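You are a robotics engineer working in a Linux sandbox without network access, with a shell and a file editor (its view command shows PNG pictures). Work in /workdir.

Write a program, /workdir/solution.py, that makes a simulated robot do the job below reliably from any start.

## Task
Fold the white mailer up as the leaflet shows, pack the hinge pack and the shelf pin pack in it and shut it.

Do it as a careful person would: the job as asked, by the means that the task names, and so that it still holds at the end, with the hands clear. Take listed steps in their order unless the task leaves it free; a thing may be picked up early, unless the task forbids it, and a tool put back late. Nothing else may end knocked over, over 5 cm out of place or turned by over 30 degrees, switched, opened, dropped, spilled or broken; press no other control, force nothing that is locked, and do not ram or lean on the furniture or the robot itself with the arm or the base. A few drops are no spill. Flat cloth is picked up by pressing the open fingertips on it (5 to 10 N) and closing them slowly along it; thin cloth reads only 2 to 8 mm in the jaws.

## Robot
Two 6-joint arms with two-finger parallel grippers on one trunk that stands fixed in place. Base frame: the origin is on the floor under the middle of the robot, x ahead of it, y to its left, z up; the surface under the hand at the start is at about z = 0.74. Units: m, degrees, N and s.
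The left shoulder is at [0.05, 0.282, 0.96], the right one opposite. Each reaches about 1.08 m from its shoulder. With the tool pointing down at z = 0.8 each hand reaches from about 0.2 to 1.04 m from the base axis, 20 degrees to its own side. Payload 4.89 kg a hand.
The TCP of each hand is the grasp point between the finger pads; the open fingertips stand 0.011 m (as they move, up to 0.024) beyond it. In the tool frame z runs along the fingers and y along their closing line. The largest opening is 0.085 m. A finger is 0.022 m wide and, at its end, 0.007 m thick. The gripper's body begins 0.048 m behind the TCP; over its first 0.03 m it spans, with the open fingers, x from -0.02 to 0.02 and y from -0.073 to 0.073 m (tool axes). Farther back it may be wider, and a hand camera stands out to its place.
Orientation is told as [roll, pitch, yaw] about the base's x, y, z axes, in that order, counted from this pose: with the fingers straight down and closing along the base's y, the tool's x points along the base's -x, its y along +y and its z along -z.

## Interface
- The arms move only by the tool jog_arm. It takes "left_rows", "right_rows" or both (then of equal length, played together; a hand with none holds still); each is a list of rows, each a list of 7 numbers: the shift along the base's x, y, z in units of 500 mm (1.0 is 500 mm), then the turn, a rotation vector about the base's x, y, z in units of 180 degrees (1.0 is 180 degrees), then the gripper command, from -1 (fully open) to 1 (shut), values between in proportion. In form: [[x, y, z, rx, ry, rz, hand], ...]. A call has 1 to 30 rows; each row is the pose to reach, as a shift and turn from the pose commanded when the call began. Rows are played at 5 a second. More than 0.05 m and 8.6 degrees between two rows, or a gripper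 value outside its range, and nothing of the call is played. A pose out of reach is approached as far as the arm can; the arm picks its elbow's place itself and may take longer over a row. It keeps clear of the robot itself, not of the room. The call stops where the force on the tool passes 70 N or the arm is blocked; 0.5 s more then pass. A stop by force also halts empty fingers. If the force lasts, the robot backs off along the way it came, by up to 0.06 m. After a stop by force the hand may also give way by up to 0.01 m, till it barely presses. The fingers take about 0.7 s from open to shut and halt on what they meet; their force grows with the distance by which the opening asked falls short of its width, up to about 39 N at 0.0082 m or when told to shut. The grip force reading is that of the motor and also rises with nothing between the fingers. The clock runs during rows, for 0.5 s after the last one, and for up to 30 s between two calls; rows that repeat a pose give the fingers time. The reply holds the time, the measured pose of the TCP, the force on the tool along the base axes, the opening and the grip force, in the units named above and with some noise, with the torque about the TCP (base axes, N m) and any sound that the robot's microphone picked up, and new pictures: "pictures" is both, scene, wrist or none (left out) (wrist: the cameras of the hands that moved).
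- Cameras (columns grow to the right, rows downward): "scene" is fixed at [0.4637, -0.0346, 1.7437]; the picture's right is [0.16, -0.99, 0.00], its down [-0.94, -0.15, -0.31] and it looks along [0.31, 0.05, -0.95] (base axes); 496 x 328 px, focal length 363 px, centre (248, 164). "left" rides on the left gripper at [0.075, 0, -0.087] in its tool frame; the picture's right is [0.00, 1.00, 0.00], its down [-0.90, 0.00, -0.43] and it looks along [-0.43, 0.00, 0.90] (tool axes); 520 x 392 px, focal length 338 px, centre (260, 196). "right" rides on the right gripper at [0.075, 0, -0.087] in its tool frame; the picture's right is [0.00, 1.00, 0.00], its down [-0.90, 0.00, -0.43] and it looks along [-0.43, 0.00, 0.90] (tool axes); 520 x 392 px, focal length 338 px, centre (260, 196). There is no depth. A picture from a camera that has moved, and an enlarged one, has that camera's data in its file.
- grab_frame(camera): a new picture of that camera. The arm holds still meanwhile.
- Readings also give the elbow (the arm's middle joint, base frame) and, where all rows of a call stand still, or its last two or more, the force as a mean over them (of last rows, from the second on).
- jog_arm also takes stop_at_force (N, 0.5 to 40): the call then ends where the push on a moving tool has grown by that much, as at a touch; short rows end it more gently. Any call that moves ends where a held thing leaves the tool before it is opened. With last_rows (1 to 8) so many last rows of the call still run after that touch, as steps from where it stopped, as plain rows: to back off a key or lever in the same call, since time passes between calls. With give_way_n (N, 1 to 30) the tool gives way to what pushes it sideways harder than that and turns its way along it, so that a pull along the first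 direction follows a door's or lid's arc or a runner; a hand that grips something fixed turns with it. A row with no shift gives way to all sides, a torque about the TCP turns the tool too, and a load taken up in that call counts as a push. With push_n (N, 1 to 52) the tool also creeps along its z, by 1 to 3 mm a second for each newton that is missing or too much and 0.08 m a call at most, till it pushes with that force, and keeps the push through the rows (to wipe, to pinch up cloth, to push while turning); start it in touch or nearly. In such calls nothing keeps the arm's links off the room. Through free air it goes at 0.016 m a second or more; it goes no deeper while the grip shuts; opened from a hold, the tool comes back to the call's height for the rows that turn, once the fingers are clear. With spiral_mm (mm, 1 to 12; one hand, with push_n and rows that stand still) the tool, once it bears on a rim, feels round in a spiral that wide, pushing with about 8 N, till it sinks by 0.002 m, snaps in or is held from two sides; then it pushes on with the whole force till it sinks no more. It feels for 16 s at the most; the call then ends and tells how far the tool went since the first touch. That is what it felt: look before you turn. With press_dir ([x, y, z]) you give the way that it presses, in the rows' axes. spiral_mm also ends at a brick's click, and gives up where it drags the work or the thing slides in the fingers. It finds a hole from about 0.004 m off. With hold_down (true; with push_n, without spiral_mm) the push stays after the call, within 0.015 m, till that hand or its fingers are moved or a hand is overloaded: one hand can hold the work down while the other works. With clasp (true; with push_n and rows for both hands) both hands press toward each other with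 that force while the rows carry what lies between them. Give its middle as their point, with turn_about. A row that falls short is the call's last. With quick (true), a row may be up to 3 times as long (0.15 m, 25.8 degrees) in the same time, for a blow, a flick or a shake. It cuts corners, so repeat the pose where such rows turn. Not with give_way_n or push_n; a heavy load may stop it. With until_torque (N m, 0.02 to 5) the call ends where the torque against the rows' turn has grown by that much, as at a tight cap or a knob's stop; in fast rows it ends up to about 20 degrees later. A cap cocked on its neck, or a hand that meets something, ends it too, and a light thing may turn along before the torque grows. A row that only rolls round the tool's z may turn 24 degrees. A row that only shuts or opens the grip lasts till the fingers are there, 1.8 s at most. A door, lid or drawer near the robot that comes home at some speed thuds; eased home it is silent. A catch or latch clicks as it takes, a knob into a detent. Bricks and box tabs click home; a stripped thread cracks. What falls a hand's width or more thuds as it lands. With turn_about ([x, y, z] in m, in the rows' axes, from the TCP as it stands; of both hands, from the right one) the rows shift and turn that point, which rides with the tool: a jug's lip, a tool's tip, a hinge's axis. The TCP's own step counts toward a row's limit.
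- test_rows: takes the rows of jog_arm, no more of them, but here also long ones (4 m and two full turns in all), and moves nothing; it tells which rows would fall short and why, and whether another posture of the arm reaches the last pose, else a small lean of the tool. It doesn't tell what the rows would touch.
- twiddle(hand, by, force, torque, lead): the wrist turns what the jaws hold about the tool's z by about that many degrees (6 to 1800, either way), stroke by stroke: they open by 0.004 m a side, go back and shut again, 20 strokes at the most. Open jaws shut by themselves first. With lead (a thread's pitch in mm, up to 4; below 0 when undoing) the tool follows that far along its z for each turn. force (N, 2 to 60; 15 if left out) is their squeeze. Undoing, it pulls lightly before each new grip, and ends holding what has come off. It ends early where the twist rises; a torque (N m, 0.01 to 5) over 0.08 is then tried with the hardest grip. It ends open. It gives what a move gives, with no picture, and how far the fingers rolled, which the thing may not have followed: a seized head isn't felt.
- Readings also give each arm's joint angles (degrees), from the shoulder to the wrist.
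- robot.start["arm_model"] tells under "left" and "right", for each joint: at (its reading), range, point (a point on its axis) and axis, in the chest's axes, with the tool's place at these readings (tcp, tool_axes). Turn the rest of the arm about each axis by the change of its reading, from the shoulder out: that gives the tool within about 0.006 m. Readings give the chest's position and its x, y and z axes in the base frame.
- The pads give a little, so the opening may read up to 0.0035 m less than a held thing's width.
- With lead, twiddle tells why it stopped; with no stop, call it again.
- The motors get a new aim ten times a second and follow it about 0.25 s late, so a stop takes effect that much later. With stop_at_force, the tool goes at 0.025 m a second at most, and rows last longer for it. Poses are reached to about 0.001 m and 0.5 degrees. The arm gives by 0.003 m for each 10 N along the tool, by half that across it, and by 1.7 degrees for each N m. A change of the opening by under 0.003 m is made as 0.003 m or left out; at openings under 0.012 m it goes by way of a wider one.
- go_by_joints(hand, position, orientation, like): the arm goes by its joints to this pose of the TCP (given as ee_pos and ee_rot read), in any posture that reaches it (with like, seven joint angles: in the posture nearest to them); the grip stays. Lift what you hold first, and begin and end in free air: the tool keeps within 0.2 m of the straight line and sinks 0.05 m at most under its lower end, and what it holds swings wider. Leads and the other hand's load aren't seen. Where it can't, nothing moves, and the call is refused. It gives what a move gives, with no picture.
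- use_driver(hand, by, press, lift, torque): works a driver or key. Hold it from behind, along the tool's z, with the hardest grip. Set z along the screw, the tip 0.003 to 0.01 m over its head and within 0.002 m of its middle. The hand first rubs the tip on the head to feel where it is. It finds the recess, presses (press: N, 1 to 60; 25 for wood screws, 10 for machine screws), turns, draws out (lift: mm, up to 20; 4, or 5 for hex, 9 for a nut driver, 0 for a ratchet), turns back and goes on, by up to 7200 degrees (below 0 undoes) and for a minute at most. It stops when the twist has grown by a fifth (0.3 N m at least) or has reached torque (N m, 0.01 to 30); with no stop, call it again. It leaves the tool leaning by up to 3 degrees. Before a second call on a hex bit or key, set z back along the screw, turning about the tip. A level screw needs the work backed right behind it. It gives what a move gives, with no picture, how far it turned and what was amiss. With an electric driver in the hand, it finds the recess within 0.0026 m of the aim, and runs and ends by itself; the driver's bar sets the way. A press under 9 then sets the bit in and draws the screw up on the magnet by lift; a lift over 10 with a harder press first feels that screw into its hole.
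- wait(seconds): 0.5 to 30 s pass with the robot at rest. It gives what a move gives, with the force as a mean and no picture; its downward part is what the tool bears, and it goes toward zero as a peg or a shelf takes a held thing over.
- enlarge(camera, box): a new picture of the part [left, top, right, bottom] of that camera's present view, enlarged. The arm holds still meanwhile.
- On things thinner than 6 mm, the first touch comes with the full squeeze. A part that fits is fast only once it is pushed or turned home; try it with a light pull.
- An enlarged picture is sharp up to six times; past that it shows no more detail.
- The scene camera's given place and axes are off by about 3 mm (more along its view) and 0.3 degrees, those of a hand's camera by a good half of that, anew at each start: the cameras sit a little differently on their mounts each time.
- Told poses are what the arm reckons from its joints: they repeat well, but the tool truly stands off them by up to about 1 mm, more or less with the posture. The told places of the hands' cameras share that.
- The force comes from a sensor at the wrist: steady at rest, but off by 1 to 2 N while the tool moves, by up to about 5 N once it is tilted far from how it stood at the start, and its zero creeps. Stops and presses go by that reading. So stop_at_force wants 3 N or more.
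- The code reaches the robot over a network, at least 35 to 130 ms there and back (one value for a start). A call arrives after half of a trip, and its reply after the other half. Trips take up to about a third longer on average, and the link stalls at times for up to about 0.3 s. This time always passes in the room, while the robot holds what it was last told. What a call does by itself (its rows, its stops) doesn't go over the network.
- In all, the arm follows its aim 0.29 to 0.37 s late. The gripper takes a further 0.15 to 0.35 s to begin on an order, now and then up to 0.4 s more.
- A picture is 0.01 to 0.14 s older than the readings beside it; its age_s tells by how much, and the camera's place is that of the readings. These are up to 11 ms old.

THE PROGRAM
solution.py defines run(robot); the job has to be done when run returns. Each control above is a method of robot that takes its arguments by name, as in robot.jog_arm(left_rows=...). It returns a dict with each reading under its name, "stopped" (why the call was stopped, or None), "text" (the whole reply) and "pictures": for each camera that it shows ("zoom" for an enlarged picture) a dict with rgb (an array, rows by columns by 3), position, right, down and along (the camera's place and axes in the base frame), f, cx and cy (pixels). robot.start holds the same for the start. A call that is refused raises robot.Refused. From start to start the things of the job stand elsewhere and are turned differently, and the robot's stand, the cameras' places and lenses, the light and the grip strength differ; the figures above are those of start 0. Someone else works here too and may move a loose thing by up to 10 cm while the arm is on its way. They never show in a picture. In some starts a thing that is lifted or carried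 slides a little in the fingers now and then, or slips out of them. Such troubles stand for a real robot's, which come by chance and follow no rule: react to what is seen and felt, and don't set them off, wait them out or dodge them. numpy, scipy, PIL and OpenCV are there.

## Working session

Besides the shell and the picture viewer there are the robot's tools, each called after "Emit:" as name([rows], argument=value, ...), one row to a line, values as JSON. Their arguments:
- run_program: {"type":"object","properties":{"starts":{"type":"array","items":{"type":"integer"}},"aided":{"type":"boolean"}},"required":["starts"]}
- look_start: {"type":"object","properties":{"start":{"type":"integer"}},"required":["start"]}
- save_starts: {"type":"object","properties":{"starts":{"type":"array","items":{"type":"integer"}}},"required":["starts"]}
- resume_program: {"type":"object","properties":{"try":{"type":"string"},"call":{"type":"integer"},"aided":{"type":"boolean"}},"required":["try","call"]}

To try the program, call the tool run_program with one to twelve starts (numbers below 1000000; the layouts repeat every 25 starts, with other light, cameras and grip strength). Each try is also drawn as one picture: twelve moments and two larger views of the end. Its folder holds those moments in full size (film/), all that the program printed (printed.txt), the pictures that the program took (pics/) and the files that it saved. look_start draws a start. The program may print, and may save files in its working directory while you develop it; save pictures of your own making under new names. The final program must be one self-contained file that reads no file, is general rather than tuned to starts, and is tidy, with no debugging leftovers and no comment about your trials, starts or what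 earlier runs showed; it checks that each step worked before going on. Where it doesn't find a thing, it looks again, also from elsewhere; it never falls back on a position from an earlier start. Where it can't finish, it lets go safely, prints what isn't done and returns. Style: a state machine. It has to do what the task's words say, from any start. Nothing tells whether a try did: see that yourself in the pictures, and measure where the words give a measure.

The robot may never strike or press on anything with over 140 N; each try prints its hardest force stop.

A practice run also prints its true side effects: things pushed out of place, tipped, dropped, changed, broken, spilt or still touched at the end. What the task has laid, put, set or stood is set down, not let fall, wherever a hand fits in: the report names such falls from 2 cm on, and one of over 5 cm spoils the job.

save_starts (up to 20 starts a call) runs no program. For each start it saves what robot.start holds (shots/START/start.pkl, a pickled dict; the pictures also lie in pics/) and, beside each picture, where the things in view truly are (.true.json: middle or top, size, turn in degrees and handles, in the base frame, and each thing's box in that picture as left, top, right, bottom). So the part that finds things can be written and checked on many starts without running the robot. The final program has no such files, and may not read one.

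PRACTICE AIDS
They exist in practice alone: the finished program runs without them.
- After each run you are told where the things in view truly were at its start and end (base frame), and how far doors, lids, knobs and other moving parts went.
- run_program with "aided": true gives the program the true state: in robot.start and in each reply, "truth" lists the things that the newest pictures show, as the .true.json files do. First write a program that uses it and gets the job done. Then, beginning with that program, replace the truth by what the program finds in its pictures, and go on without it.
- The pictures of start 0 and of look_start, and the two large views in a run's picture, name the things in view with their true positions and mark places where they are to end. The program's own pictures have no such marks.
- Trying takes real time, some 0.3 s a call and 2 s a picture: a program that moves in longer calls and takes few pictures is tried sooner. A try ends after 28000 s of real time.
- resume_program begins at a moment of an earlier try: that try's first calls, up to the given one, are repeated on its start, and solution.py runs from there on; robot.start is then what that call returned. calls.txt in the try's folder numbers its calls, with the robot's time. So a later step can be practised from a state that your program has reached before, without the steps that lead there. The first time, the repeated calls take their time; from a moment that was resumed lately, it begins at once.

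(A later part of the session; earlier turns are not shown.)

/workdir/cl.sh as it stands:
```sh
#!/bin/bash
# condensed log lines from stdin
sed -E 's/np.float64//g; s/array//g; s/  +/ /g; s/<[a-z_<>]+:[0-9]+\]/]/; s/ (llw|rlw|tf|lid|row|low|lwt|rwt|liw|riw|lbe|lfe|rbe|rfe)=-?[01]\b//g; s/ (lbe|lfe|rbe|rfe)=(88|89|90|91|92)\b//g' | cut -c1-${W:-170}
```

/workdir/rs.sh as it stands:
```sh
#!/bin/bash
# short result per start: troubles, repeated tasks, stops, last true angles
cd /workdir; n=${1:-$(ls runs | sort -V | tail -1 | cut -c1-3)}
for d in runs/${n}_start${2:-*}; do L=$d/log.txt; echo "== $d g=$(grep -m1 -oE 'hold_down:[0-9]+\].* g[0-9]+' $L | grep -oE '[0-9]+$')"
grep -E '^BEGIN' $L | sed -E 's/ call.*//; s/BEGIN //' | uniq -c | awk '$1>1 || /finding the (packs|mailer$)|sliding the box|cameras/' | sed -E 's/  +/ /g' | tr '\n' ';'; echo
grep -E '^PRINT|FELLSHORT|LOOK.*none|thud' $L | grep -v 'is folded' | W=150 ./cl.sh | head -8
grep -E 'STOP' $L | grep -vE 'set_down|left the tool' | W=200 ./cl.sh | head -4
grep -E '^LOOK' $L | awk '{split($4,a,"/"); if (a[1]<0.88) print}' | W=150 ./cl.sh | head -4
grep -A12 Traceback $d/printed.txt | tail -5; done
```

Emit:
run_program(starts=[8,10,11,15,16,17], aided=true)

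```text
start 8: the program ran to its end; ended at 521 s after 238 calls; force stops 0; side effects: none; picture: runs/065_start8/film.png
truly, at the start (base frame, m): white mailer middle [0.732, -0.091, 0.741], turned -68.0 degrees; hinge pack middle [0.882, 0.115, 0.749], turned -54.0 degrees; white mailer inside top [0.736, -0.09, 0.743], turned -68.0 degrees; shelf pin pack middle [0.764, -0.37, 0.749], turned 83.0 degrees; white mailer right front ear middle [0.704, -0.228, 0.741], turned to -0.0 degrees (shut 90.0, open 0.0); white mailer left inner wall middle [0.664, 0.08, 0.741], turned to 0.0 degrees (shut 90.0, open 0.0); white mailer left wall top middle [0.675, 0.053, 0.741], turned to -0.0 degrees (shut 90.0, open 0.0); white mailer right inner wall middle [0.8, -0.262, 0.741], turned to 0.0 degrees (shut 90.0, open 0.0); white mailer right wall top middle [0.789, -0.235, 0.741], turned to -0.0 degrees (shut 90.0, open 0.0); white mailer left back ear middle [0.76, 0.046, 0.741], turned to 0.0 degrees (shut 90.0, open 0.0); white mailer left outer wall middle [0.686, 0.025, 0.741], turned to -0.0 degrees (shut 90.0, open 0.0); white mailer right outer wall middle [0.778, -0.207, 0.741], turned to -0.0 degrees (shut 90.0, open 0.0); white mailer front wall middle [0.66, -0.12, 0.741], turned to 0.0 degrees (shut 90.0, open 0.0); white mailer left lid wing middle [0.837, 0.065, 0.741], turned to 0.0 degrees (shut 90.0, open 0.0); white mailer left front ear middle [0.618, -0.01, 0.741], turned to -0.0 degrees (shut 90.0, open 0.0); white mailer right back ear middle [0.847, -0.172, 0.741], turned to 0.0 degrees (shut 90.0, open 0.0)
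truly, at the end (base frame, m): white mailer middle [0.643, -0.01, 0.741], turned -92.0 degrees; white mailer right wall top middle [0.639, -0.105, 0.794], turned to 91.6 degrees (shut 90.0, open 0.0); white mailer lid middle [0.643, -0.01, 0.792], turned to 91.2 degrees (shut 90.0, open 0.0); white mailer right lid wing middle [0.64, -0.095, 0.773], turned to 95.9 degrees (shut 90.0, open 0.0); white mailer right inner wall middle [0.64, -0.101, 0.769], turned to 87.6 degrees (shut 90.0, open 0.0); white mailer right outer wall middle [0.639, -0.108, 0.768], turned to 89.5 degrees (shut 90.0, open 0.0); white mailer left wall top middle [0.646, 0.086, 0.794], turned to 92.9 degrees (shut 90.0, open 0.0); white mailer front wall middle [0.591, -0.008, 0.768], turned to 89.0 degrees (shut 90.0, open 0.0); white mailer tuck flap middle [0.594, -0.008, 0.767], turned to 88.3 degrees (shut 90.0, open 0.0); white mailer left front ear middle [0.617, 0.087, 0.767], turned to 89.4 degrees (shut 90.0, open 0.0); white mailer back wall middle [0.694, -0.011, 0.768], turned to 91.4 degrees (shut 90.0, open 0.0); white mailer left lid wing middle [0.647, 0.075, 0.773], turned to 96.7 degrees (shut 90.0, open 0.0); white mailer left inner wall middle [0.646, 0.082, 0.768], turned to 86.3 degrees (shut 90.0, open 0.0); white mailer left outer wall middle [0.647, 0.089, 0.768], turned to 89.5 degrees (shut 90.0, open 0.0)
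truly, parts that move: white mailer right front ear turns from 90 (shut) to 0 (open) degrees: -0 at the start, -41.8 to 164.4 on the way, 89.4 at the end; white mailer left inner wall turns from 90 (shut) to 0 (open) degrees: 0 at the start, 0 to 109.1 on the way, 86.3 at the end; white mailer left wall top turns from 90 (shut) to 0 (open) degrees: -0 at the start, -0 to 99.3 on the way, 92.9 at the end; white mailer right inner wall turns from 90 (shut) to 0 (open) degrees: 0 at the start, 0 to 109.7 on the way, 87.6 at the end; white mailer right wall top turns from 90 (shut) to 0 (open) degrees: -0 at the start, -0 to 98.8 on the way, 91.6 at the end; white mailer left back ear turns from 90 (shut) to 0 (open) degrees: 0 at the start, -6.1 to 160.5 on the way, 89.4 at the end; white mailer left outer wall turns from 90 (shut) to 0 (open) degrees: -0 at the start, -0 to 90.5 on the way, 89.5 at the end; white mailer right outer wall turns from 90 (shut) to 0 (open) degrees: -0 at the start, -0 to 90.5 on the way, 89.5 at the end
The mailer is folded, packed and shut.

start 10: the program ran to its end; ended at 578 s after 265 calls; force stops 0; side effects: none; picture: runs/065_start10/film.png
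truly, at the start (base frame, m): white mailer middle [0.719, 0.004, 0.741], turned 155.0 degrees; hinge pack middle [0.785, 0.171, 0.749], turned 74.0 degrees; white mailer inside top [0.717, 0.001, 0.743], turned 155.0 degrees; shelf pin pack middle [0.896, -0.317, 0.749], turned -169.0 degrees; white mailer right front ear middle [0.646, 0.124, 0.741], turned to -0.0 degrees (shut 90.0, open 0.0); white mailer right inner wall middle [0.553, 0.083, 0.741], turned to -0.0 degrees (shut 90.0, open 0.0); white mailer right wall top middle [0.579, 0.071, 0.741], turned to -0.0 degrees (shut 90.0, open 0.0); white mailer right outer wall middle [0.606, 0.058, 0.741], turned to -0.0 degrees (shut 90.0, open 0.0); white mailer right back ear middle [0.58, -0.015, 0.741], turned to 0.0 degrees (shut 90.0, open 0.0); white mailer front wall middle [0.753, 0.074, 0.741], turned to 0.0 degrees (shut 90.0, open 0.0); white mailer back wall middle [0.686, -0.066, 0.741], turned to -0.0 degrees (shut 90.0, open 0.0); white mailer right lid wing middle [0.557, -0.09, 0.741], turned to 0.0 degrees (shut 90.0, open 0.0); white mailer left front ear middle [0.858, 0.023, 0.741], turned to -0.0 degrees (shut 90.0, open 0.0); white mailer lid middle [0.653, -0.135, 0.741], turned to -0.0 degrees (shut 90.0, open 0.0); white mailer left outer wall middle [0.832, -0.05, 0.741], turned to -0.0 degrees (shut 90.0, open 0.0); white mailer left back ear middle [0.792, -0.115, 0.741], turned to 0.0 degrees (shut 90.0, open 0.0)
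truly, at the end (base frame, m): white mailer middle [0.645, -0.003, 0.741], turned -89.0 degrees; shelf pin pack middle [0.648, -0.032, 0.752], turned -179.0 degrees; white mailer right wall top middle [0.647, -0.098, 0.794], turned to 92.1 degrees (shut 90.0, open 0.0); white mailer lid middle [0.645, -0.003, 0.792], turned to 91.3 degrees (shut 90.0, open 0.0); white mailer right lid wing middle [0.648, -0.088, 0.773], turned to 94.7 degrees (shut 90.0, open 0.0); white mailer right inner wall middle [0.647, -0.094, 0.769], turned to 87.1 degrees (shut 90.0, open 0.0); white mailer right outer wall middle [0.647, -0.101, 0.768], turned to 89.5 degrees (shut 90.0, open 0.0); white mailer left wall top middle [0.643, 0.093, 0.794], turned to 92.3 degrees (shut 90.0, open 0.0); white mailer front wall middle [0.593, -0.004, 0.768], turned to 89.1 degrees (shut 90.0, open 0.0); white mailer tuck flap middle [0.596, -0.004, 0.767], turned to 88.2 degrees (shut 90.0, open 0.0); white mailer left front ear middle [0.613, 0.092, 0.767], turned to 89.4 degrees (shut 90.0, open 0.0); white mailer back wall middle [0.696, -0.001, 0.768], turned to 91.4 degrees (shut 90.0, open 0.0); white mailer left lid wing middle [0.644, 0.082, 0.773], turned to 96.2 degrees (shut 90.0, open 0.0); white mailer left inner wall middle [0.643, 0.089, 0.769], turned to 87.0 degrees (shut 90.0, open 0.0); white mailer left outer wall middle [0.643, 0.096, 0.768], turned to 89.5 degrees (shut 90.0, open 0.0)
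truly, parts that move: white mailer right front ear turns from 90 (shut) to 0 (open) degrees: -0 at the start, -30.5 to 162.4 on the way, 89.4 at the end; white mailer right inner wall turns from 90 (shut) to 0 (open) degrees: -0 at the start, -0 to 108.7 on the way, 87.1 at the end; white mailer right wall top turns from 90 (shut) to 0 (open) degrees: -0 at the start, -0 to 98.7 on the way, 92.1 at the end; white mailer right outer wall turns from 90 (shut) to 0 (open) degrees: -0 at the start, -0 to 90.5 on the way, 89.5 at the end; white mailer right back ear turns from 90 (shut) to 0 (open) degrees: 0 at the start, -6.6 to 160 on the way, 89.4 at the end; white mailer front wall turns from 90 (shut) to 0 (open) degrees: 0 at the start, -2 to 147.5 on the way, 89.1 at the end; white mailer back wall turns from 90 (shut) to 0 (open) degrees: -0 at the start, -0 to 137.8 on the way, 91.4 at the end; white mailer right lid wing turns from 90 (shut) to 0 (open) degrees: 0 at the start, 0 to 164.3 on the way, 94.7 at the end
The mailer is folded, packed and shut.

start 11: the program ran to its end; ended at 600 s after 291 calls; force stops 0; side effects: none; picture: runs/065_start11/film.png
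truly, at the start (base frame, m): white mailer middle [0.734, -0.09, 0.741], turned 118.0 degrees; hinge pack middle [0.693, 0.183, 0.749], turned -161.0 degrees; white mailer inside top [0.731, -0.092, 0.743], turned 118.0 degrees; shelf pin pack middle [0.791, -0.346, 0.749], turned -9.0 degrees; white mailer right inner wall middle [0.648, 0.072, 0.741], turned to 0.0 degrees (shut 90.0, open 0.0); white mailer left lid wing middle [0.647, -0.257, 0.741], turned to 0.0 degrees (shut 90.0, open 0.0); white mailer right wall top middle [0.661, 0.047, 0.741], turned to 0.0 degrees (shut 90.0, open 0.0); white mailer right outer wall middle [0.675, 0.02, 0.741], turned to -0.0 degrees (shut 90.0, open 0.0); white mailer right back ear middle [0.612, -0.022, 0.741], turned to 0.0 degrees (shut 90.0, open 0.0); white mailer left back ear middle [0.722, -0.23, 0.741], turned to 0.0 degrees (shut 90.0, open 0.0); white mailer right lid wing middle [0.547, -0.069, 0.741], turned to 0.0 degrees (shut 90.0, open 0.0); white mailer tuck flap middle [0.534, -0.197, 0.741], turned to -0.0 degrees (shut 90.0, open 0.0); white mailer right front ear middle [0.747, 0.049, 0.741], turned to -0.0 degrees (shut 90.0, open 0.0); white mailer lid middle [0.598, -0.163, 0.741], turned to -0.0 degrees (shut 90.0, open 0.0); white mailer left inner wall middle [0.82, -0.252, 0.741], turned to -0.0 degrees (shut 90.0, open 0.0); white mailer left wall top middle [0.807, -0.227, 0.741], turned to -0.0 degrees (shut 90.0, open 0.0)
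truly, at the end (base frame, m): white mailer middle [0.642, 0.001, 0.741], turned -93.0 degrees; shelf pin pack middle [0.644, -0.029, 0.752], turned -2.0 degrees; white mailer right wall top middle [0.638, -0.094, 0.794], turned to 91.7 degrees (shut 90.0, open 0.0); white mailer lid middle [0.642, 0.001, 0.792], turned to 91.4 degrees (shut 90.0, open 0.0); white mailer right lid wing middle [0.639, -0.084, 0.773], turned to 95.5 degrees (shut 90.0, open 0.0); white mailer right inner wall middle [0.638, -0.09, 0.769], turned to 87.5 degrees (shut 90.0, open 0.0); white mailer right outer wall middle [0.638, -0.097, 0.768], turned to 89.5 degrees (shut 90.0, open 0.0); white mailer left wall top middle [0.646, 0.096, 0.794], turned to 92.4 degrees (shut 90.0, open 0.0); white mailer front wall middle [0.59, 0.004, 0.768], turned to 89.2 degrees (shut 90.0, open 0.0); white mailer tuck flap middle [0.593, 0.003, 0.767], turned to 88.1 degrees (shut 90.0, open 0.0); white mailer left front ear middle [0.617, 0.098, 0.767], turned to 89.4 degrees (shut 90.0, open 0.0); white mailer back wall middle [0.693, -0.001, 0.768], turned to 91.3 degrees (shut 90.0, open 0.0); white mailer left lid wing middle [0.646, 0.085, 0.773], turned to 98.5 degrees (shut 90.0, open 0.0); white mailer left inner wall middle [0.646, 0.092, 0.769], turned to 86.8 degrees (shut 90.0, open 0.0); white mailer left outer wall middle [0.646, 0.1, 0.768], turned to 89.5 degrees (shut 90.0, open 0.0)
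truly, parts that move: white mailer right inner wall turns from 90 (shut) to 0 (open) degrees: 0 at the start, 0 to 110 on the way, 87.5 at the end; white mailer left lid wing turns from 90 (shut) to 0 (open) degrees: 0 at the start, 0 to 169.3 on the way, 98.5 at the end; white mailer right wall top turns from 90 (shut) to 0 (open) degrees: 0 at the start, 0 to 98.3 on the way, 91.7 at the end; white mailer right outer wall turns from 90 (shut) to 0 (open) degrees: -0 at the start, -0 to 90.5 on the way, 89.5 at the end; white mailer right back ear turns from 90 (shut) to 0 (open) degrees: 0 at the start, -6.8 to 160.7 on the way, 89.4 at the end; white mailer left back ear turns from 90 (shut) to 0 (open) degrees: 0 at the start, -6.8 to 161.8 on the way, 89.4 at the end; white mailer right lid wing turns from 90 (shut) to 0 (open) degrees: 0 at the start, 0 to 163.6 on the way, 95.5 at the end; white mailer tuck flap turns from 90 (shut) to 0 (open) degrees: -0 at the start, -5.6 to 119.6 on the way, 88.1 at the end
In "make_room", the hinge pack is no longer where it was.
The mailer is folded, packed and shut.

start 15: the program ran to its end; ended at 570 s after 264 calls; force stops 0; side effects: none; picture: runs/065_start15/film.png
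truly, at the start (base frame, m): white mailer middle [0.747, 0.05, 0.741], turned -68.0 degrees; hinge pack middle [0.897, 0.259, 0.749], turned 141.0 degrees; white mailer inside top [0.75, 0.052, 0.743], turned -68.0 degrees; shelf pin pack middle [0.906, -0.256, 0.749], turned 106.0 degrees; white mailer left inner wall middle [0.677, 0.221, 0.741], turned to 0.0 degrees (shut 90.0, open 0.0); white mailer left wall top middle [0.688, 0.194, 0.741], turned to -0.0 degrees (shut 90.0, open 0.0); white mailer left back ear middle [0.773, 0.188, 0.741], turned to 0.0 degrees (shut 90.0, open 0.0); white mailer left outer wall middle [0.699, 0.166, 0.741], turned to -0.0 degrees (shut 90.0, open 0.0); white mailer left lid wing middle [0.85, 0.207, 0.741], turned to 0.0 degrees (shut 90.0, open 0.0); white mailer right front ear middle [0.72, -0.087, 0.741], turned to -0.0 degrees (shut 90.0, open 0.0); white mailer left front ear middle [0.631, 0.13, 0.741], turned to -0.0 degrees (shut 90.0, open 0.0); white mailer right inner wall middle [0.816, -0.12, 0.741], turned to 0.0 degrees (shut 90.0, open 0.0); white mailer right wall top middle [0.805, -0.093, 0.741], turned to -0.0 degrees (shut 90.0, open 0.0); white mailer right outer wall middle [0.794, -0.065, 0.741], turned to -0.0 degrees (shut 90.0, open 0.0); white mailer front wall middle [0.675, 0.021, 0.741], turned to 0.0 degrees (shut 90.0, open 0.0); white mailer back wall middle [0.819, 0.08, 0.741], turned to -0.0 degrees (shut 90.0, open 0.0)
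truly, at the end (base frame, m): white mailer middle [0.691, -0.001, 0.741], turned -92.0 degrees; hinge pack middle [0.695, 0.029, 0.752], turned 178.0 degrees; white mailer right wall top middle [0.687, -0.096, 0.794], turned to 92.2 degrees (shut 90.0, open 0.0); white mailer lid middle [0.691, -0.001, 0.792], turned to 91.3 degrees (shut 90.0, open 0.0); white mailer right lid wing middle [0.688, -0.086, 0.773], turned to 95.0 degrees (shut 90.0, open 0.0); white mailer right inner wall middle [0.687, -0.092, 0.769], turned to 87.0 degrees (shut 90.0, open 0.0); white mailer right outer wall middle [0.687, -0.099, 0.768], turned to 89.5 degrees (shut 90.0, open 0.0); white mailer left wall top middle [0.695, 0.094, 0.794], turned to 92.3 degrees (shut 90.0, open 0.0); white mailer front wall middle [0.639, 0.001, 0.768], turned to 89.1 degrees (shut 90.0, open 0.0); white mailer tuck flap middle [0.642, 0.001, 0.767], turned to 88.2 degrees (shut 90.0, open 0.0); white mailer left front ear middle [0.665, 0.095, 0.767], turned to 89.4 degrees (shut 90.0, open 0.0); white mailer back wall middle [0.742, -0.003, 0.768], turned to 91.3 degrees (shut 90.0, open 0.0); white mailer left lid wing middle [0.695, 0.084, 0.773], turned to 94.8 degrees (shut 90.0, open 0.0); white mailer left inner wall middle [0.695, 0.09, 0.769], turned to 86.9 degrees (shut 90.0, open 0.0); white mailer left outer wall middle [0.695, 0.098, 0.768], turned to 89.5 degrees (shut 90.0, open 0.0)
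truly, parts that move: white mailer left inner wall turns from 90 (shut) to 0 (open) degrees: 0 at the start, 0 to 107.2 on the way, 86.9 at the end; white mailer left wall top turns from 90 (shut) to 0 (open) degrees: -0 at the start, -0 to 99.1 on the way, 92.3 at the end; white mailer left back ear turns from 90 (shut) to 0 (open) degrees: 0 at the start, -6.3 to 160.9 on the way, 89.4 at the end; white mailer left outer wall turns from 90 (shut) to 0 (open) degrees: -0 at the start, -0 to 90.5 on the way, 89.5 at the end; white mailer left lid wing turns from 90 (shut) to 0 (open) degrees: 0 at the start, 0 to 162.1 on the way, 94.8 at the end; white mailer right front ear turns from 90 (shut) to 0 (open) degrees: -0 at the start, -29.8 to 162.7 on the way, 89.4 at the end; white mailer left front ear turns from 90 (shut) to 0 (open) degrees: -0 at the start, -29.8 to 165 on the way, 89.4 at the end; white mailer right inner wall turns from 90 (shut) to 0 (open) degrees: 0 at the start, 0 to 108.7 on the way, 87 at the end
In "make_room", the shelf pin pack is no longer where it was.
In "make_room", the shelf pin pack is no longer where it was.
The mailer is folded, packed and shut.

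start 16: the program ran to its end; ended at 544 s after 240 calls; force stops 0; side effects: none; picture: runs/065_start16/film.png
truly, at the start (base frame, m): white mailer middle [0.727, -0.057, 0.741], turned -160.0 degrees; hinge pack middle [0.839, 0.129, 0.749], turned -156.0 degrees; white mailer inside top [0.728, -0.061, 0.743], turned -160.0 degrees; shelf pin pack middle [0.87, -0.458, 0.749], turned -18.0 degrees; white mailer right lid wing middle [0.68, -0.239, 0.741], turned to 0.0 degrees (shut 90.0, open 0.0); white mailer tuck flap middle [0.805, -0.271, 0.741], turned to -0.0 degrees (shut 90.0, open 0.0); white mailer right front ear middle [0.591, -0.025, 0.741], turned to -0.0 degrees (shut 90.0, open 0.0); white mailer right back ear middle [0.643, -0.169, 0.741], turned to 0.0 degrees (shut 90.0, open 0.0); white mailer lid middle [0.78, -0.202, 0.741], turned to -0.0 degrees (shut 90.0, open 0.0); white mailer front wall middle [0.7, 0.016, 0.741], turned to 0.0 degrees (shut 90.0, open 0.0); white mailer right outer wall middle [0.609, -0.1, 0.741], turned to -0.0 degrees (shut 90.0, open 0.0); white mailer right inner wall middle [0.554, -0.12, 0.741], turned to -0.0 degrees (shut 90.0, open 0.0); white mailer right wall top middle [0.581, -0.11, 0.741], turned to -0.0 degrees (shut 90.0, open 0.0); white mailer back wall middle [0.754, -0.131, 0.741], turned to -0.0 degrees (shut 90.0, open 0.0); white mailer left front ear middle [0.811, 0.055, 0.741], turned to -0.0 degrees (shut 90.0, open 0.0)
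truly, at the end (base frame, m): white mailer middle [0.645, -0.002, 0.741], turned -92.0 degrees; shelf pin pack middle [0.646, -0.033, 0.752], turned -3.0 degrees; white mailer right wall top middle [0.641, -0.098, 0.794], turned to 91.8 degrees (shut 90.0, open 0.0); white mailer lid middle [0.645, -0.002, 0.792], turned to 91.4 degrees (shut 90.0, open 0.0); white mailer right lid wing middle [0.642, -0.087, 0.773], turned to 95.9 degrees (shut 90.0, open 0.0); white mailer right inner wall middle [0.642, -0.094, 0.769], turned to 87.4 degrees (shut 90.0, open 0.0); white mailer right outer wall middle [0.641, -0.101, 0.768], turned to 89.5 degrees (shut 90.0, open 0.0); white mailer left wall top middle [0.649, 0.093, 0.794], turned to 92.1 degrees (shut 90.0, open 0.0); white mailer front wall middle [0.593, 0.0, 0.768], turned to 89.2 degrees (shut 90.0, open 0.0); white mailer tuck flap middle [0.596, 0.0, 0.767], turned to 88.1 degrees (shut 90.0, open 0.0); white mailer left front ear middle [0.619, 0.094, 0.767], turned to 89.4 degrees (shut 90.0, open 0.0); white mailer back wall middle [0.696, -0.004, 0.768], turned to 91.3 degrees (shut 90.0, open 0.0); white mailer left lid wing middle [0.649, 0.083, 0.773], turned to 95.7 degrees (shut 90.0, open 0.0); white mailer left inner wall middle [0.649, 0.089, 0.769], turned to 87.1 degrees (shut 90.0, open 0.0); white mailer left outer wall middle [0.649, 0.096, 0.768], turned to 89.5 degrees (shut 90.0, open 0.0)
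truly, parts that move: white mailer right lid wing turns from 90 (shut) to 0 (open) degrees: 0 at the start, 0 to 164.7 on the way, 95.9 at the end; white mailer tuck flap turns from 90 (shut) to 0 (open) degrees: -0 at the start, -5.7 to 117.2 on the way, 88.1 at the end; white mailer right front ear turns from 90 (shut) to 0 (open) degrees: -0 at the start, -32.7 to 164 on the way, 89.4 at the end; white mailer right back ear turns from 90 (shut) to 0 (open) degrees: 0 at the start, -6.4 to 161 on the way, 89.4 at the end; white mailer lid turns from 90 (shut) to 0 (open) degrees: -0 at the start, -28.7 to 91.4 on the way, 91.4 at the end; white mailer front wall turns from 90 (shut) to 0 (open) degrees: 0 at the start, -2.5 to 148 on the way, 89.2 at the end; white mailer right outer wall turns from 90 (shut) to 0 (open) degrees: -0 at the start, -0 to 90.5 on the way, 89.5 at the end; white mailer right inner wall turns from 90 (shut) to 0 (open) degrees: -0 at the start, -0 to 109 on the way, 87.4 at the end
The mailer is folded, packed and shut.

start 17: the program ran to its end; ended at 571 s after 290 calls; force stops 0; side effects: none; picture: runs/065_start17/film.png
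truly, at the start (base frame, m): white mailer middle [0.797, 0.054, 0.741], turned -101.0 degrees; hinge pack middle [0.812, 0.342, 0.749], turned 94.0 degrees; white mailer inside top [0.801, 0.053, 0.743], turned -101.0 degrees; shelf pin pack middle [0.936, -0.173, 0.749], turned -116.0 degrees; white mailer left front ear middle [0.744, 0.184, 0.741], turned to -0.0 degrees (shut 90.0, open 0.0); white mailer left inner wall middle [0.832, 0.235, 0.741], turned to 0.0 degrees (shut 90.0, open 0.0); white mailer left wall top middle [0.826, 0.206, 0.741], turned to -0.0 degrees (shut 90.0, open 0.0); white mailer left outer wall middle [0.821, 0.177, 0.741], turned to -0.0 degrees (shut 90.0, open 0.0); white mailer front wall middle [0.721, 0.069, 0.741], turned to 0.0 degrees (shut 90.0, open 0.0); white mailer left back ear middle [0.894, 0.155, 0.741], turned to 0.0 degrees (shut 90.0, open 0.0); white mailer right front ear middle [0.7, -0.046, 0.741], turned to -0.0 degrees (shut 90.0, open 0.0); white mailer back wall middle [0.874, 0.039, 0.741], turned to -0.0 degrees (shut 90.0, open 0.0)
truly, at the end (base frame, m): white mailer middle [0.745, 0.012, 0.741], turned -90.0 degrees; shelf pin pack middle [0.75, -0.017, 0.752], turned -180.0 degrees; white mailer right wall top middle [0.745, -0.083, 0.794], turned to 92.2 degrees (shut 90.0, open 0.0); white mailer lid middle [0.745, 0.012, 0.792], turned to 91.3 degrees (shut 90.0, open 0.0); white mailer right lid wing middle [0.745, -0.073, 0.773], turned to 94.7 degrees (shut 90.0, open 0.0); white mailer right inner wall middle [0.745, -0.079, 0.769], turned to 87.0 degrees (shut 90.0, open 0.0); white mailer right outer wall middle [0.745, -0.086, 0.768], turned to 89.5 degrees (shut 90.0, open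 0.0); white mailer right front ear middle [0.715, -0.083, 0.767], turned to 89.4 degrees (shut 90.0, open 0.0); white mailer left wall top middle [0.745, 0.108, 0.794], turned to 93.0 degrees (shut 90.0, open 0.0); white mailer front wall middle [0.693, 0.012, 0.768], turned to 89.1 degrees (shut 90.0, open 0.0); white mailer tuck flap middle [0.696, 0.012, 0.767], turned to 88.2 degrees (shut 90.0, open 0.0); white mailer left front ear middle [0.715, 0.108, 0.767], turned to 89.4 degrees (shut 90.0, open 0.0); white mailer back wall middle [0.796, 0.012, 0.768], turned to 91.3 degrees (shut 90.0, open 0.0); white mailer left lid wing middle [0.745, 0.098, 0.773], turned to 95.6 degrees (shut 90.0, open 0.0); white mailer left inner wall middle [0.745, 0.104, 0.768], turned to 86.3 degrees (shut 90.0, open 0.0); white mailer left outer wall middle [0.745, 0.111, 0.768], turned to 89.5 degrees (shut 90.0, open 0.0)
truly, parts that move: white mailer left front ear turns from 90 (shut) to 0 (open) degrees: -0 at the start, -28.3 to 166.9 on the way, 89.4 at the end; white mailer left inner wall turns from 90 (shut) to 0 (open) degrees: 0 at the start, 0 to 109.4 on the way, 86.3 at the end; white mailer left wall top turns from 90 (shut) to 0 (open) degrees: -0 at the start, -0 to 98.8 on the way, 93 at the end; white mailer left outer wall turns from 90 (shut) to 0 (open) degrees: -0 at the start, -0 to 90.5 on the way, 89.5 at the end; white mailer front wall turns from 90 (shut) to 0 (open) degrees: 0 at the start, -2.1 to 147 on the way, 89.1 at the end; white mailer left back ear turns from 90 (shut) to 0 (open) degrees: 0 at the start, -6.8 to 160.6 on the way, 89.4 at the end; white mailer right front ear turns from 90 (shut) to 0 (open) degrees: -0 at the start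, -28.3 to 167.4 on the way, 89.4 at the end; white mailer back wall turns from 90 (shut) to 0 (open) degrees: -0 at the start, -0 to 137.9 on the way, 91.3 at the end
In "pack", the shelf pin pack is not between the fingers.
In "pack", the shelf pin pack is not between the fingers.
The mailer is folded, packed and shut.
```

```bash
cd /workdir && ./rs.sh 065 | grep -v "^LOOK"; L=runs/065_start17/log.txt; n=$(grep -n "BEGIN packing the shelf" $L | head -1 | cut -d: -f1); m=$(grep -n "BEGIN folding the right lid" $L | head -1 | cut -d: -f1); sed -n "$n,${m}p" $L | sed -E 's/ (bw|fw|llw|rlw|lwt|rwt|riw|liw|row|low)=[0-9/]+//g' | grep -vE "raise_hands|test_rows" | W=125 ./cl.sh
```

```text
== runs/065_start10 g=
 1 finding the packs; 5 sliding the blank to the edge;
== runs/065_start11 g=
 1 finding the packs; 8 sliding the blank to the edge;
PRINT In "make_room", the hinge pack is no longer where it was.
== runs/065_start15 g=
 1 finding the packs; 2 moving the shelf pin pack aside; 3 sliding the blank to the edge;
PRINT In "make_room", the shelf pin pack is no longer where it was.
PRINT In "make_room", the shelf pin pack is no longer where it was.
== runs/065_start16 g=
 1 finding the packs; 4 sliding the blank to the edge;
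== runs/065_start17 g=
 2 sliding the blank to the edge; 1 finding the packs; 1 finding the packs; 1 sliding the box;
PRINT In "pack", the shelf pin pack is not between the fingers.
PRINT In "pack", the shelf pin pack is not between the fingers.
== runs/065_start8 g=
 4 sliding the blank to the edge;
BEGIN packing the shelf pin pack call 168
[171 339s pick:1175] r:-1.4,-57.9,247.3 F -0.2,0.3,-0.2 w84.7 g0 | @-380,-4,1 y-89
[172 341s pick:1177] r:0.5,-31.9,131.9 F 0.1,0.0,0.1 w84.7 g0 | @-380,-4,1 y-89
PACK shelf 32 (([0.3, 0.8]), -0.5, 18.0) ([0.76, -0.385, 0.749], -180.0, 0)
[174 342s pick:1177] r:-0.6,-11.1,55.6 F 0.2,-0.1,0.4 w84.7 g0 | @-381,-6,1 y-89
PACK shelf 33 (([ 1.3, -28. ]), -0.4, 18.0) ([0.758, -0.349, 0.749], 180.0, 0)
[176 344s pick:1186] r:-0.0,-1.6,29.3 F 0.0,0.0,0.0 w61.9 g0 | @-374,-4,1 y-89
[177 346s pick:1187] r:-0.0,1.9,6.6 F -0.6,-0.1,0.7 w61.9 g0 | @-374,-4,1 y-89
[178 348s pick:1189] r:-0.2,2.0,6.9 F -0.0,0.1,-0.4 w0.0 g20 | @-374,-4,1 y-89
PRINT In "pack", the shelf pin pack is not between the fingers.
[179 351s let_go:1504] r:0.1,-16.4,74.4 F 0.3,0.0,-0.6 w19.9 g0 | @-374,-4,1 y-89
LOOK [34, 35] 0.95/546 err [-0.7 -0.1 0.3] guess [-1.1 0.3 0.3] 
BEGIN finding the packs call 182
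PACK shelf 37 (([-1.2, -1.3]), 0.2, 18.0) ([0.754, -0.298, 0.749], 180.0, 0)
LOOK [38, 39] 0.95/540 err [-0.7 0.7 0.3] guess [-0.7 -0.1 0.3] 
BEGIN packing the shelf pin pack call 188
[191 364s pick:1175] r:-0.6,-57.8,247.3 F -0.2,0.7,0.4 w85.1 g0 | @-296,6,1 y-89
[192 366s pick:1177] r:0.6,-31.7,132.5 F -0.6,0.5,0.0 w85.1 g0 | @-296,6,1 y-89
PACK shelf 40 (([0.2, 0.7]), -0.6, 18.0) ([0.754, -0.298, 0.749], 180.0, 0)
[194 367s pick:1177] r:0.1,-11.1,55.6 F 0.4,0.3,-0.1 w85.1 g0 | @-294,1,1 y-89
PACK shelf 41 (([-0.3, 0.4]), -0.6, 18.0) ([0.754, -0.298, 0.749], 180.0, 0)
[196 368s pick:1186] r:0.2,-1.1,29.3 F 0.3,0.0,-0.4 w62.3 g0 | @-295,1,1 y-89
[197 370s pick:1187] r:-0.1,1.7,7.2 F 0.1,0.0,0.4 w62.3 g0 | @-295,1,1 y-89
[198 372s pick:1189] r:-0.3,1.5,8.3 F 0.5,0.2,-0.4 w36.0 g24 | @-295,1,1 y-89
[199 373s carry:1197] r:-0.1,1.6,33.4 F 0.0,-0.1,-0.7 w36.0 g24 | @-295,1,1 y-89
[200 375s carry:1197] r:140.8,-10.2,77.8 F 0.5,0.6,-0.4 w19.6 g2 | @-28,-3,-2 y-89 STOP stopped in row 7 (right hand): the he
[201 376s carry:1197] r:140.9,-10.3,77.6 F -0.1,0.5,-0.6 w0.0 g19 | @-28,-3,-2 y-89
PRINT In "pack", the shelf pin pack is not between the fingers.
[202 378s let_go:1504] r:141.2,-28.3,145.4 F -0.2,0.4,-0.8 w19.9 g0 | @-28,-3,-2 y-89
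LOOK [42, 43] 0.95/540 err [-0.8 0.2 0.3] guess [-0.7 0.7 0.3] 
BEGIN finding the packs call 205
PACK shelf 45 (([-1.8, -1.5]), 0.2, 18.0) ([0.752, -0.181, 0.749], -179.0, 0)
LOOK [46, 47] 0.95/541 err [-0.5 0.6 0.3] guess [-0.8 0.2 0.3] 
BEGIN sliding the box call 211
[212 392s take_front_wall:781] l:-44.8,-52.4,70.0 F -1.2,-0.1,1.7 w31.5 g0 r:170.3,-19.3,150.4 F -0.3,-0.6,-0.2 w0.0 g20 | @1
[213 394s take_front_wall:782] l:-29.5,-51.6,33.6 F -0.9,-0.3,1.2 w31.5 g0 | @1,0,1 y-89
[214 397s take_front_wall:785] l:-29.2,-51.4,32.8 F -1.0,0.1,1.2 w3.2 g20 | @1,0,2 y-89
[215 399s take_front_wall:789] l:-30.2,-51.4,33.1 F -1.1,1.3,3.6 w2.8 g20 r:170.2,-19.1,149.6 F 0.2,0.1,-0.3 w0.0 g20 | @-1,1
[216 403s leave_front_wall:794] l:-108.7,-50.9,117.3 F -0.5,0.0,0.9 w0.0 g21 | @0,-0,1 y-89
LOOK [48, 49] 0.96/538 err [0.2 0.9 0.2] guess [0.4 0.5 0.3] 
BEGIN packing the shelf pin pack call 219
[222 411s pick:1175] r:-0.3,-57.5,246.9 F -0.2,0.5,0.0 w85.1 g0 | @-289,9,1 y-89
[223 413s pick:1177] r:0.0,-31.9,132.4 F -0.2,0.3,0.1 w85.1 g0 | @-289,9,1 y-89
PACK shelf 50 (([0.7, 0.7]), -0.2, 18.0) ([0.752, -0.181, 0.749], -179.0, 0)
[225 414s pick:1177] r:-0.5,-11.0,55.4 F 0.4,0.6,0.3 w85.1 g0 | @-287,4,1 y-89
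PACK shelf 51 (([0. , 0.7]), -0.1, 18.0) ([0.752, -0.181, 0.749], -179.0, 0)
[227 415s pick:1186] r:0.3,-1.1,29.1 F 0.0,0.0,0.4 w62.3 g0 | @-287,6,1 y-89
[228 417s pick:1187] r:-0.5,2.5,7.0 F 0.1,0.5,0.3 w62.3 g0 | @-287,6,1 y-89
[229 419s pick:1189] r:0.1,2.5,7.8 F 0.1,0.6,-0.2 w36.0 g24 | @-287,6,1 y-89
[230 420s carry:1197] r:0.3,1.9,32.5 F 0.6,0.4,-0.9 w36.0 g24 | @-287,6,1 y-89
[231 422s carry:1197] r:141.2,-10.3,77.8 F 0.4,0.3,-0.5 w36.0 g24 | @-28,-4,-2 y-89
[232 424s carry:1197] r:-0.0,2.1,67.4 F 0.2,-0.0,0.1 w36.0 g24 | @-28,-4,-2 y-89
[233 425s carry:1197] r:0.1,2.2,33.5 F 0.2,-0.1,-0.1 w36.0 g24 | @-28,-4,-2 y-89
[234 427s set_down:1205] r:-0.0,2.2,6.3 F 0.4,0.2,0.9 w36.0 g24 | @-28,-4,-2 y-89 STOP stopped in row 1 (right hand): the for
[235 428s set_down:1208] r:-0.1,2.3,5.5 F 0.5,0.4,0.3 w44.1 g0 | @-28,-4,-2 y-89
[236 430s set_down:1209] r:0.2,-20.7,91.8 F -0.5,0.1,-0.3 w44.1 g0 | @-28,-4,-2 y-89
LOOK [52, 53] 0.95/546 err [0.2 0.7 0.2] guess [0.2 0.9 0.2] 
BEGIN folding the right lid wing call 239
```

```bash
cd /workdir && for s in 11 15; do grep -E "^(PACK|BEGIN (pack|find|mov)|PRINT)" runs/065_start$s/log.txt | grep -v " none" | head -14 | W=110 ./cl.sh; echo; done; grep -l "left the tool" runs/*/log.txt | xargs grep -H "left the tool\|the he" | grep -E "carry|set_down|pick" | cut -c1-60; grep -h "no longer where" runs/0*/printed.txt | wc -l; ls -d runs/*_start* | wc -l
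```

```text
BEGIN finding the mailer and the table call 0
PACK hinge 2 (([-0.1, 3.5]), -1.2, 18.0) ([0.693, 0.183, 0.749], -161.0, 0)
BEGIN finding the packs call 5
PACK shelf 6 (([-5.5, -2.8]), 0.4, 18.0) ([0.791, -0.346, 0.749], -9.0, 0)
BEGIN moving the hinge pack aside call 9
PACK hinge 7 (([0.3, 2. ]), -0.7, 18.0) ([0.693, 0.183, 0.749], -161.0, 0)
PACK hinge 8 (([0.7, 2.5]), -0.1, 18.0) ([0.652, 0.153, 0.749], -159.0, 0)
PRINT In "make_room", the hinge pack is no longer where it was.
BEGIN moving the shelf pin pack aside call 16
PACK shelf 9 (([-1.1, -0.3]), -0.3, 18.0) ([0.791, -0.346, 0.749], -9.0, 0)
PACK shelf 10 (([-1.1, -0.4]), -0.3, 18.0) ([0.791, -0.346, 0.749], -9.0, 0)
PACK shelf 11 (([-0.8, -0.3]), -0.3, 18.0) ([0.66, -0.385, 0.749], 0.0, 0)
BEGIN moving the hinge pack aside call 31
PACK hinge 12 (([0.2, 1.9]), -0.0, 18.0) ([0.652, 0.153, 0.749], -159.0, 0)

BEGIN finding the mailer and the table call 0
BEGIN finding the packs call 5
PACK shelf 5 (([-1.3, -1.1]), 0.0, 18.0) ([0.906, -0.256, 0.749], 106.0, 0)
PACK hinge 7 (([-2.8, 0. ]), 0.4, 18.0) ([0.897, 0.259, 0.749], 141.0, 0)
BEGIN moving the shelf pin pack aside call 10
PACK shelf 8 (([-0.7, -0.8]), -0.2, 18.0) ([0.906, -0.256, 0.749], 106.0, 0)
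PACK shelf 9 (([ 9.4, -10.1]), 0.5, 18.0) ([0.871, -0.222, 0.749], 105.0, 0)
PRINT In "make_room", the shelf pin pack is no longer where it was.
BEGIN moving the hinge pack aside call 17
PACK hinge 10 (([ 2.5, -2.3]), 0.0, 18.0) ([0.897, 0.259, 0.749], 141.0, 0)
PACK hinge 11 (([ 2.6, -2. ]), 0.6, 18.0) ([0.897, 0.259, 0.749], 141.0, 0)
PACK hinge 12 (([ 3.2, -0.5]), -0.4, 18.0) ([0.707, 0.385, 0.749], 180.0, 0)
BEGIN moving the shelf pin pack aside call 32
PACK shelf 13 (([-1.7, 0.5]), 0.7, 18.0) ([0.84, -0.191, 0.749], 105.0, 0)

runs/065_start17/log.txt:[200 375s carry:1197<pack:1445] r:1
7
89
```

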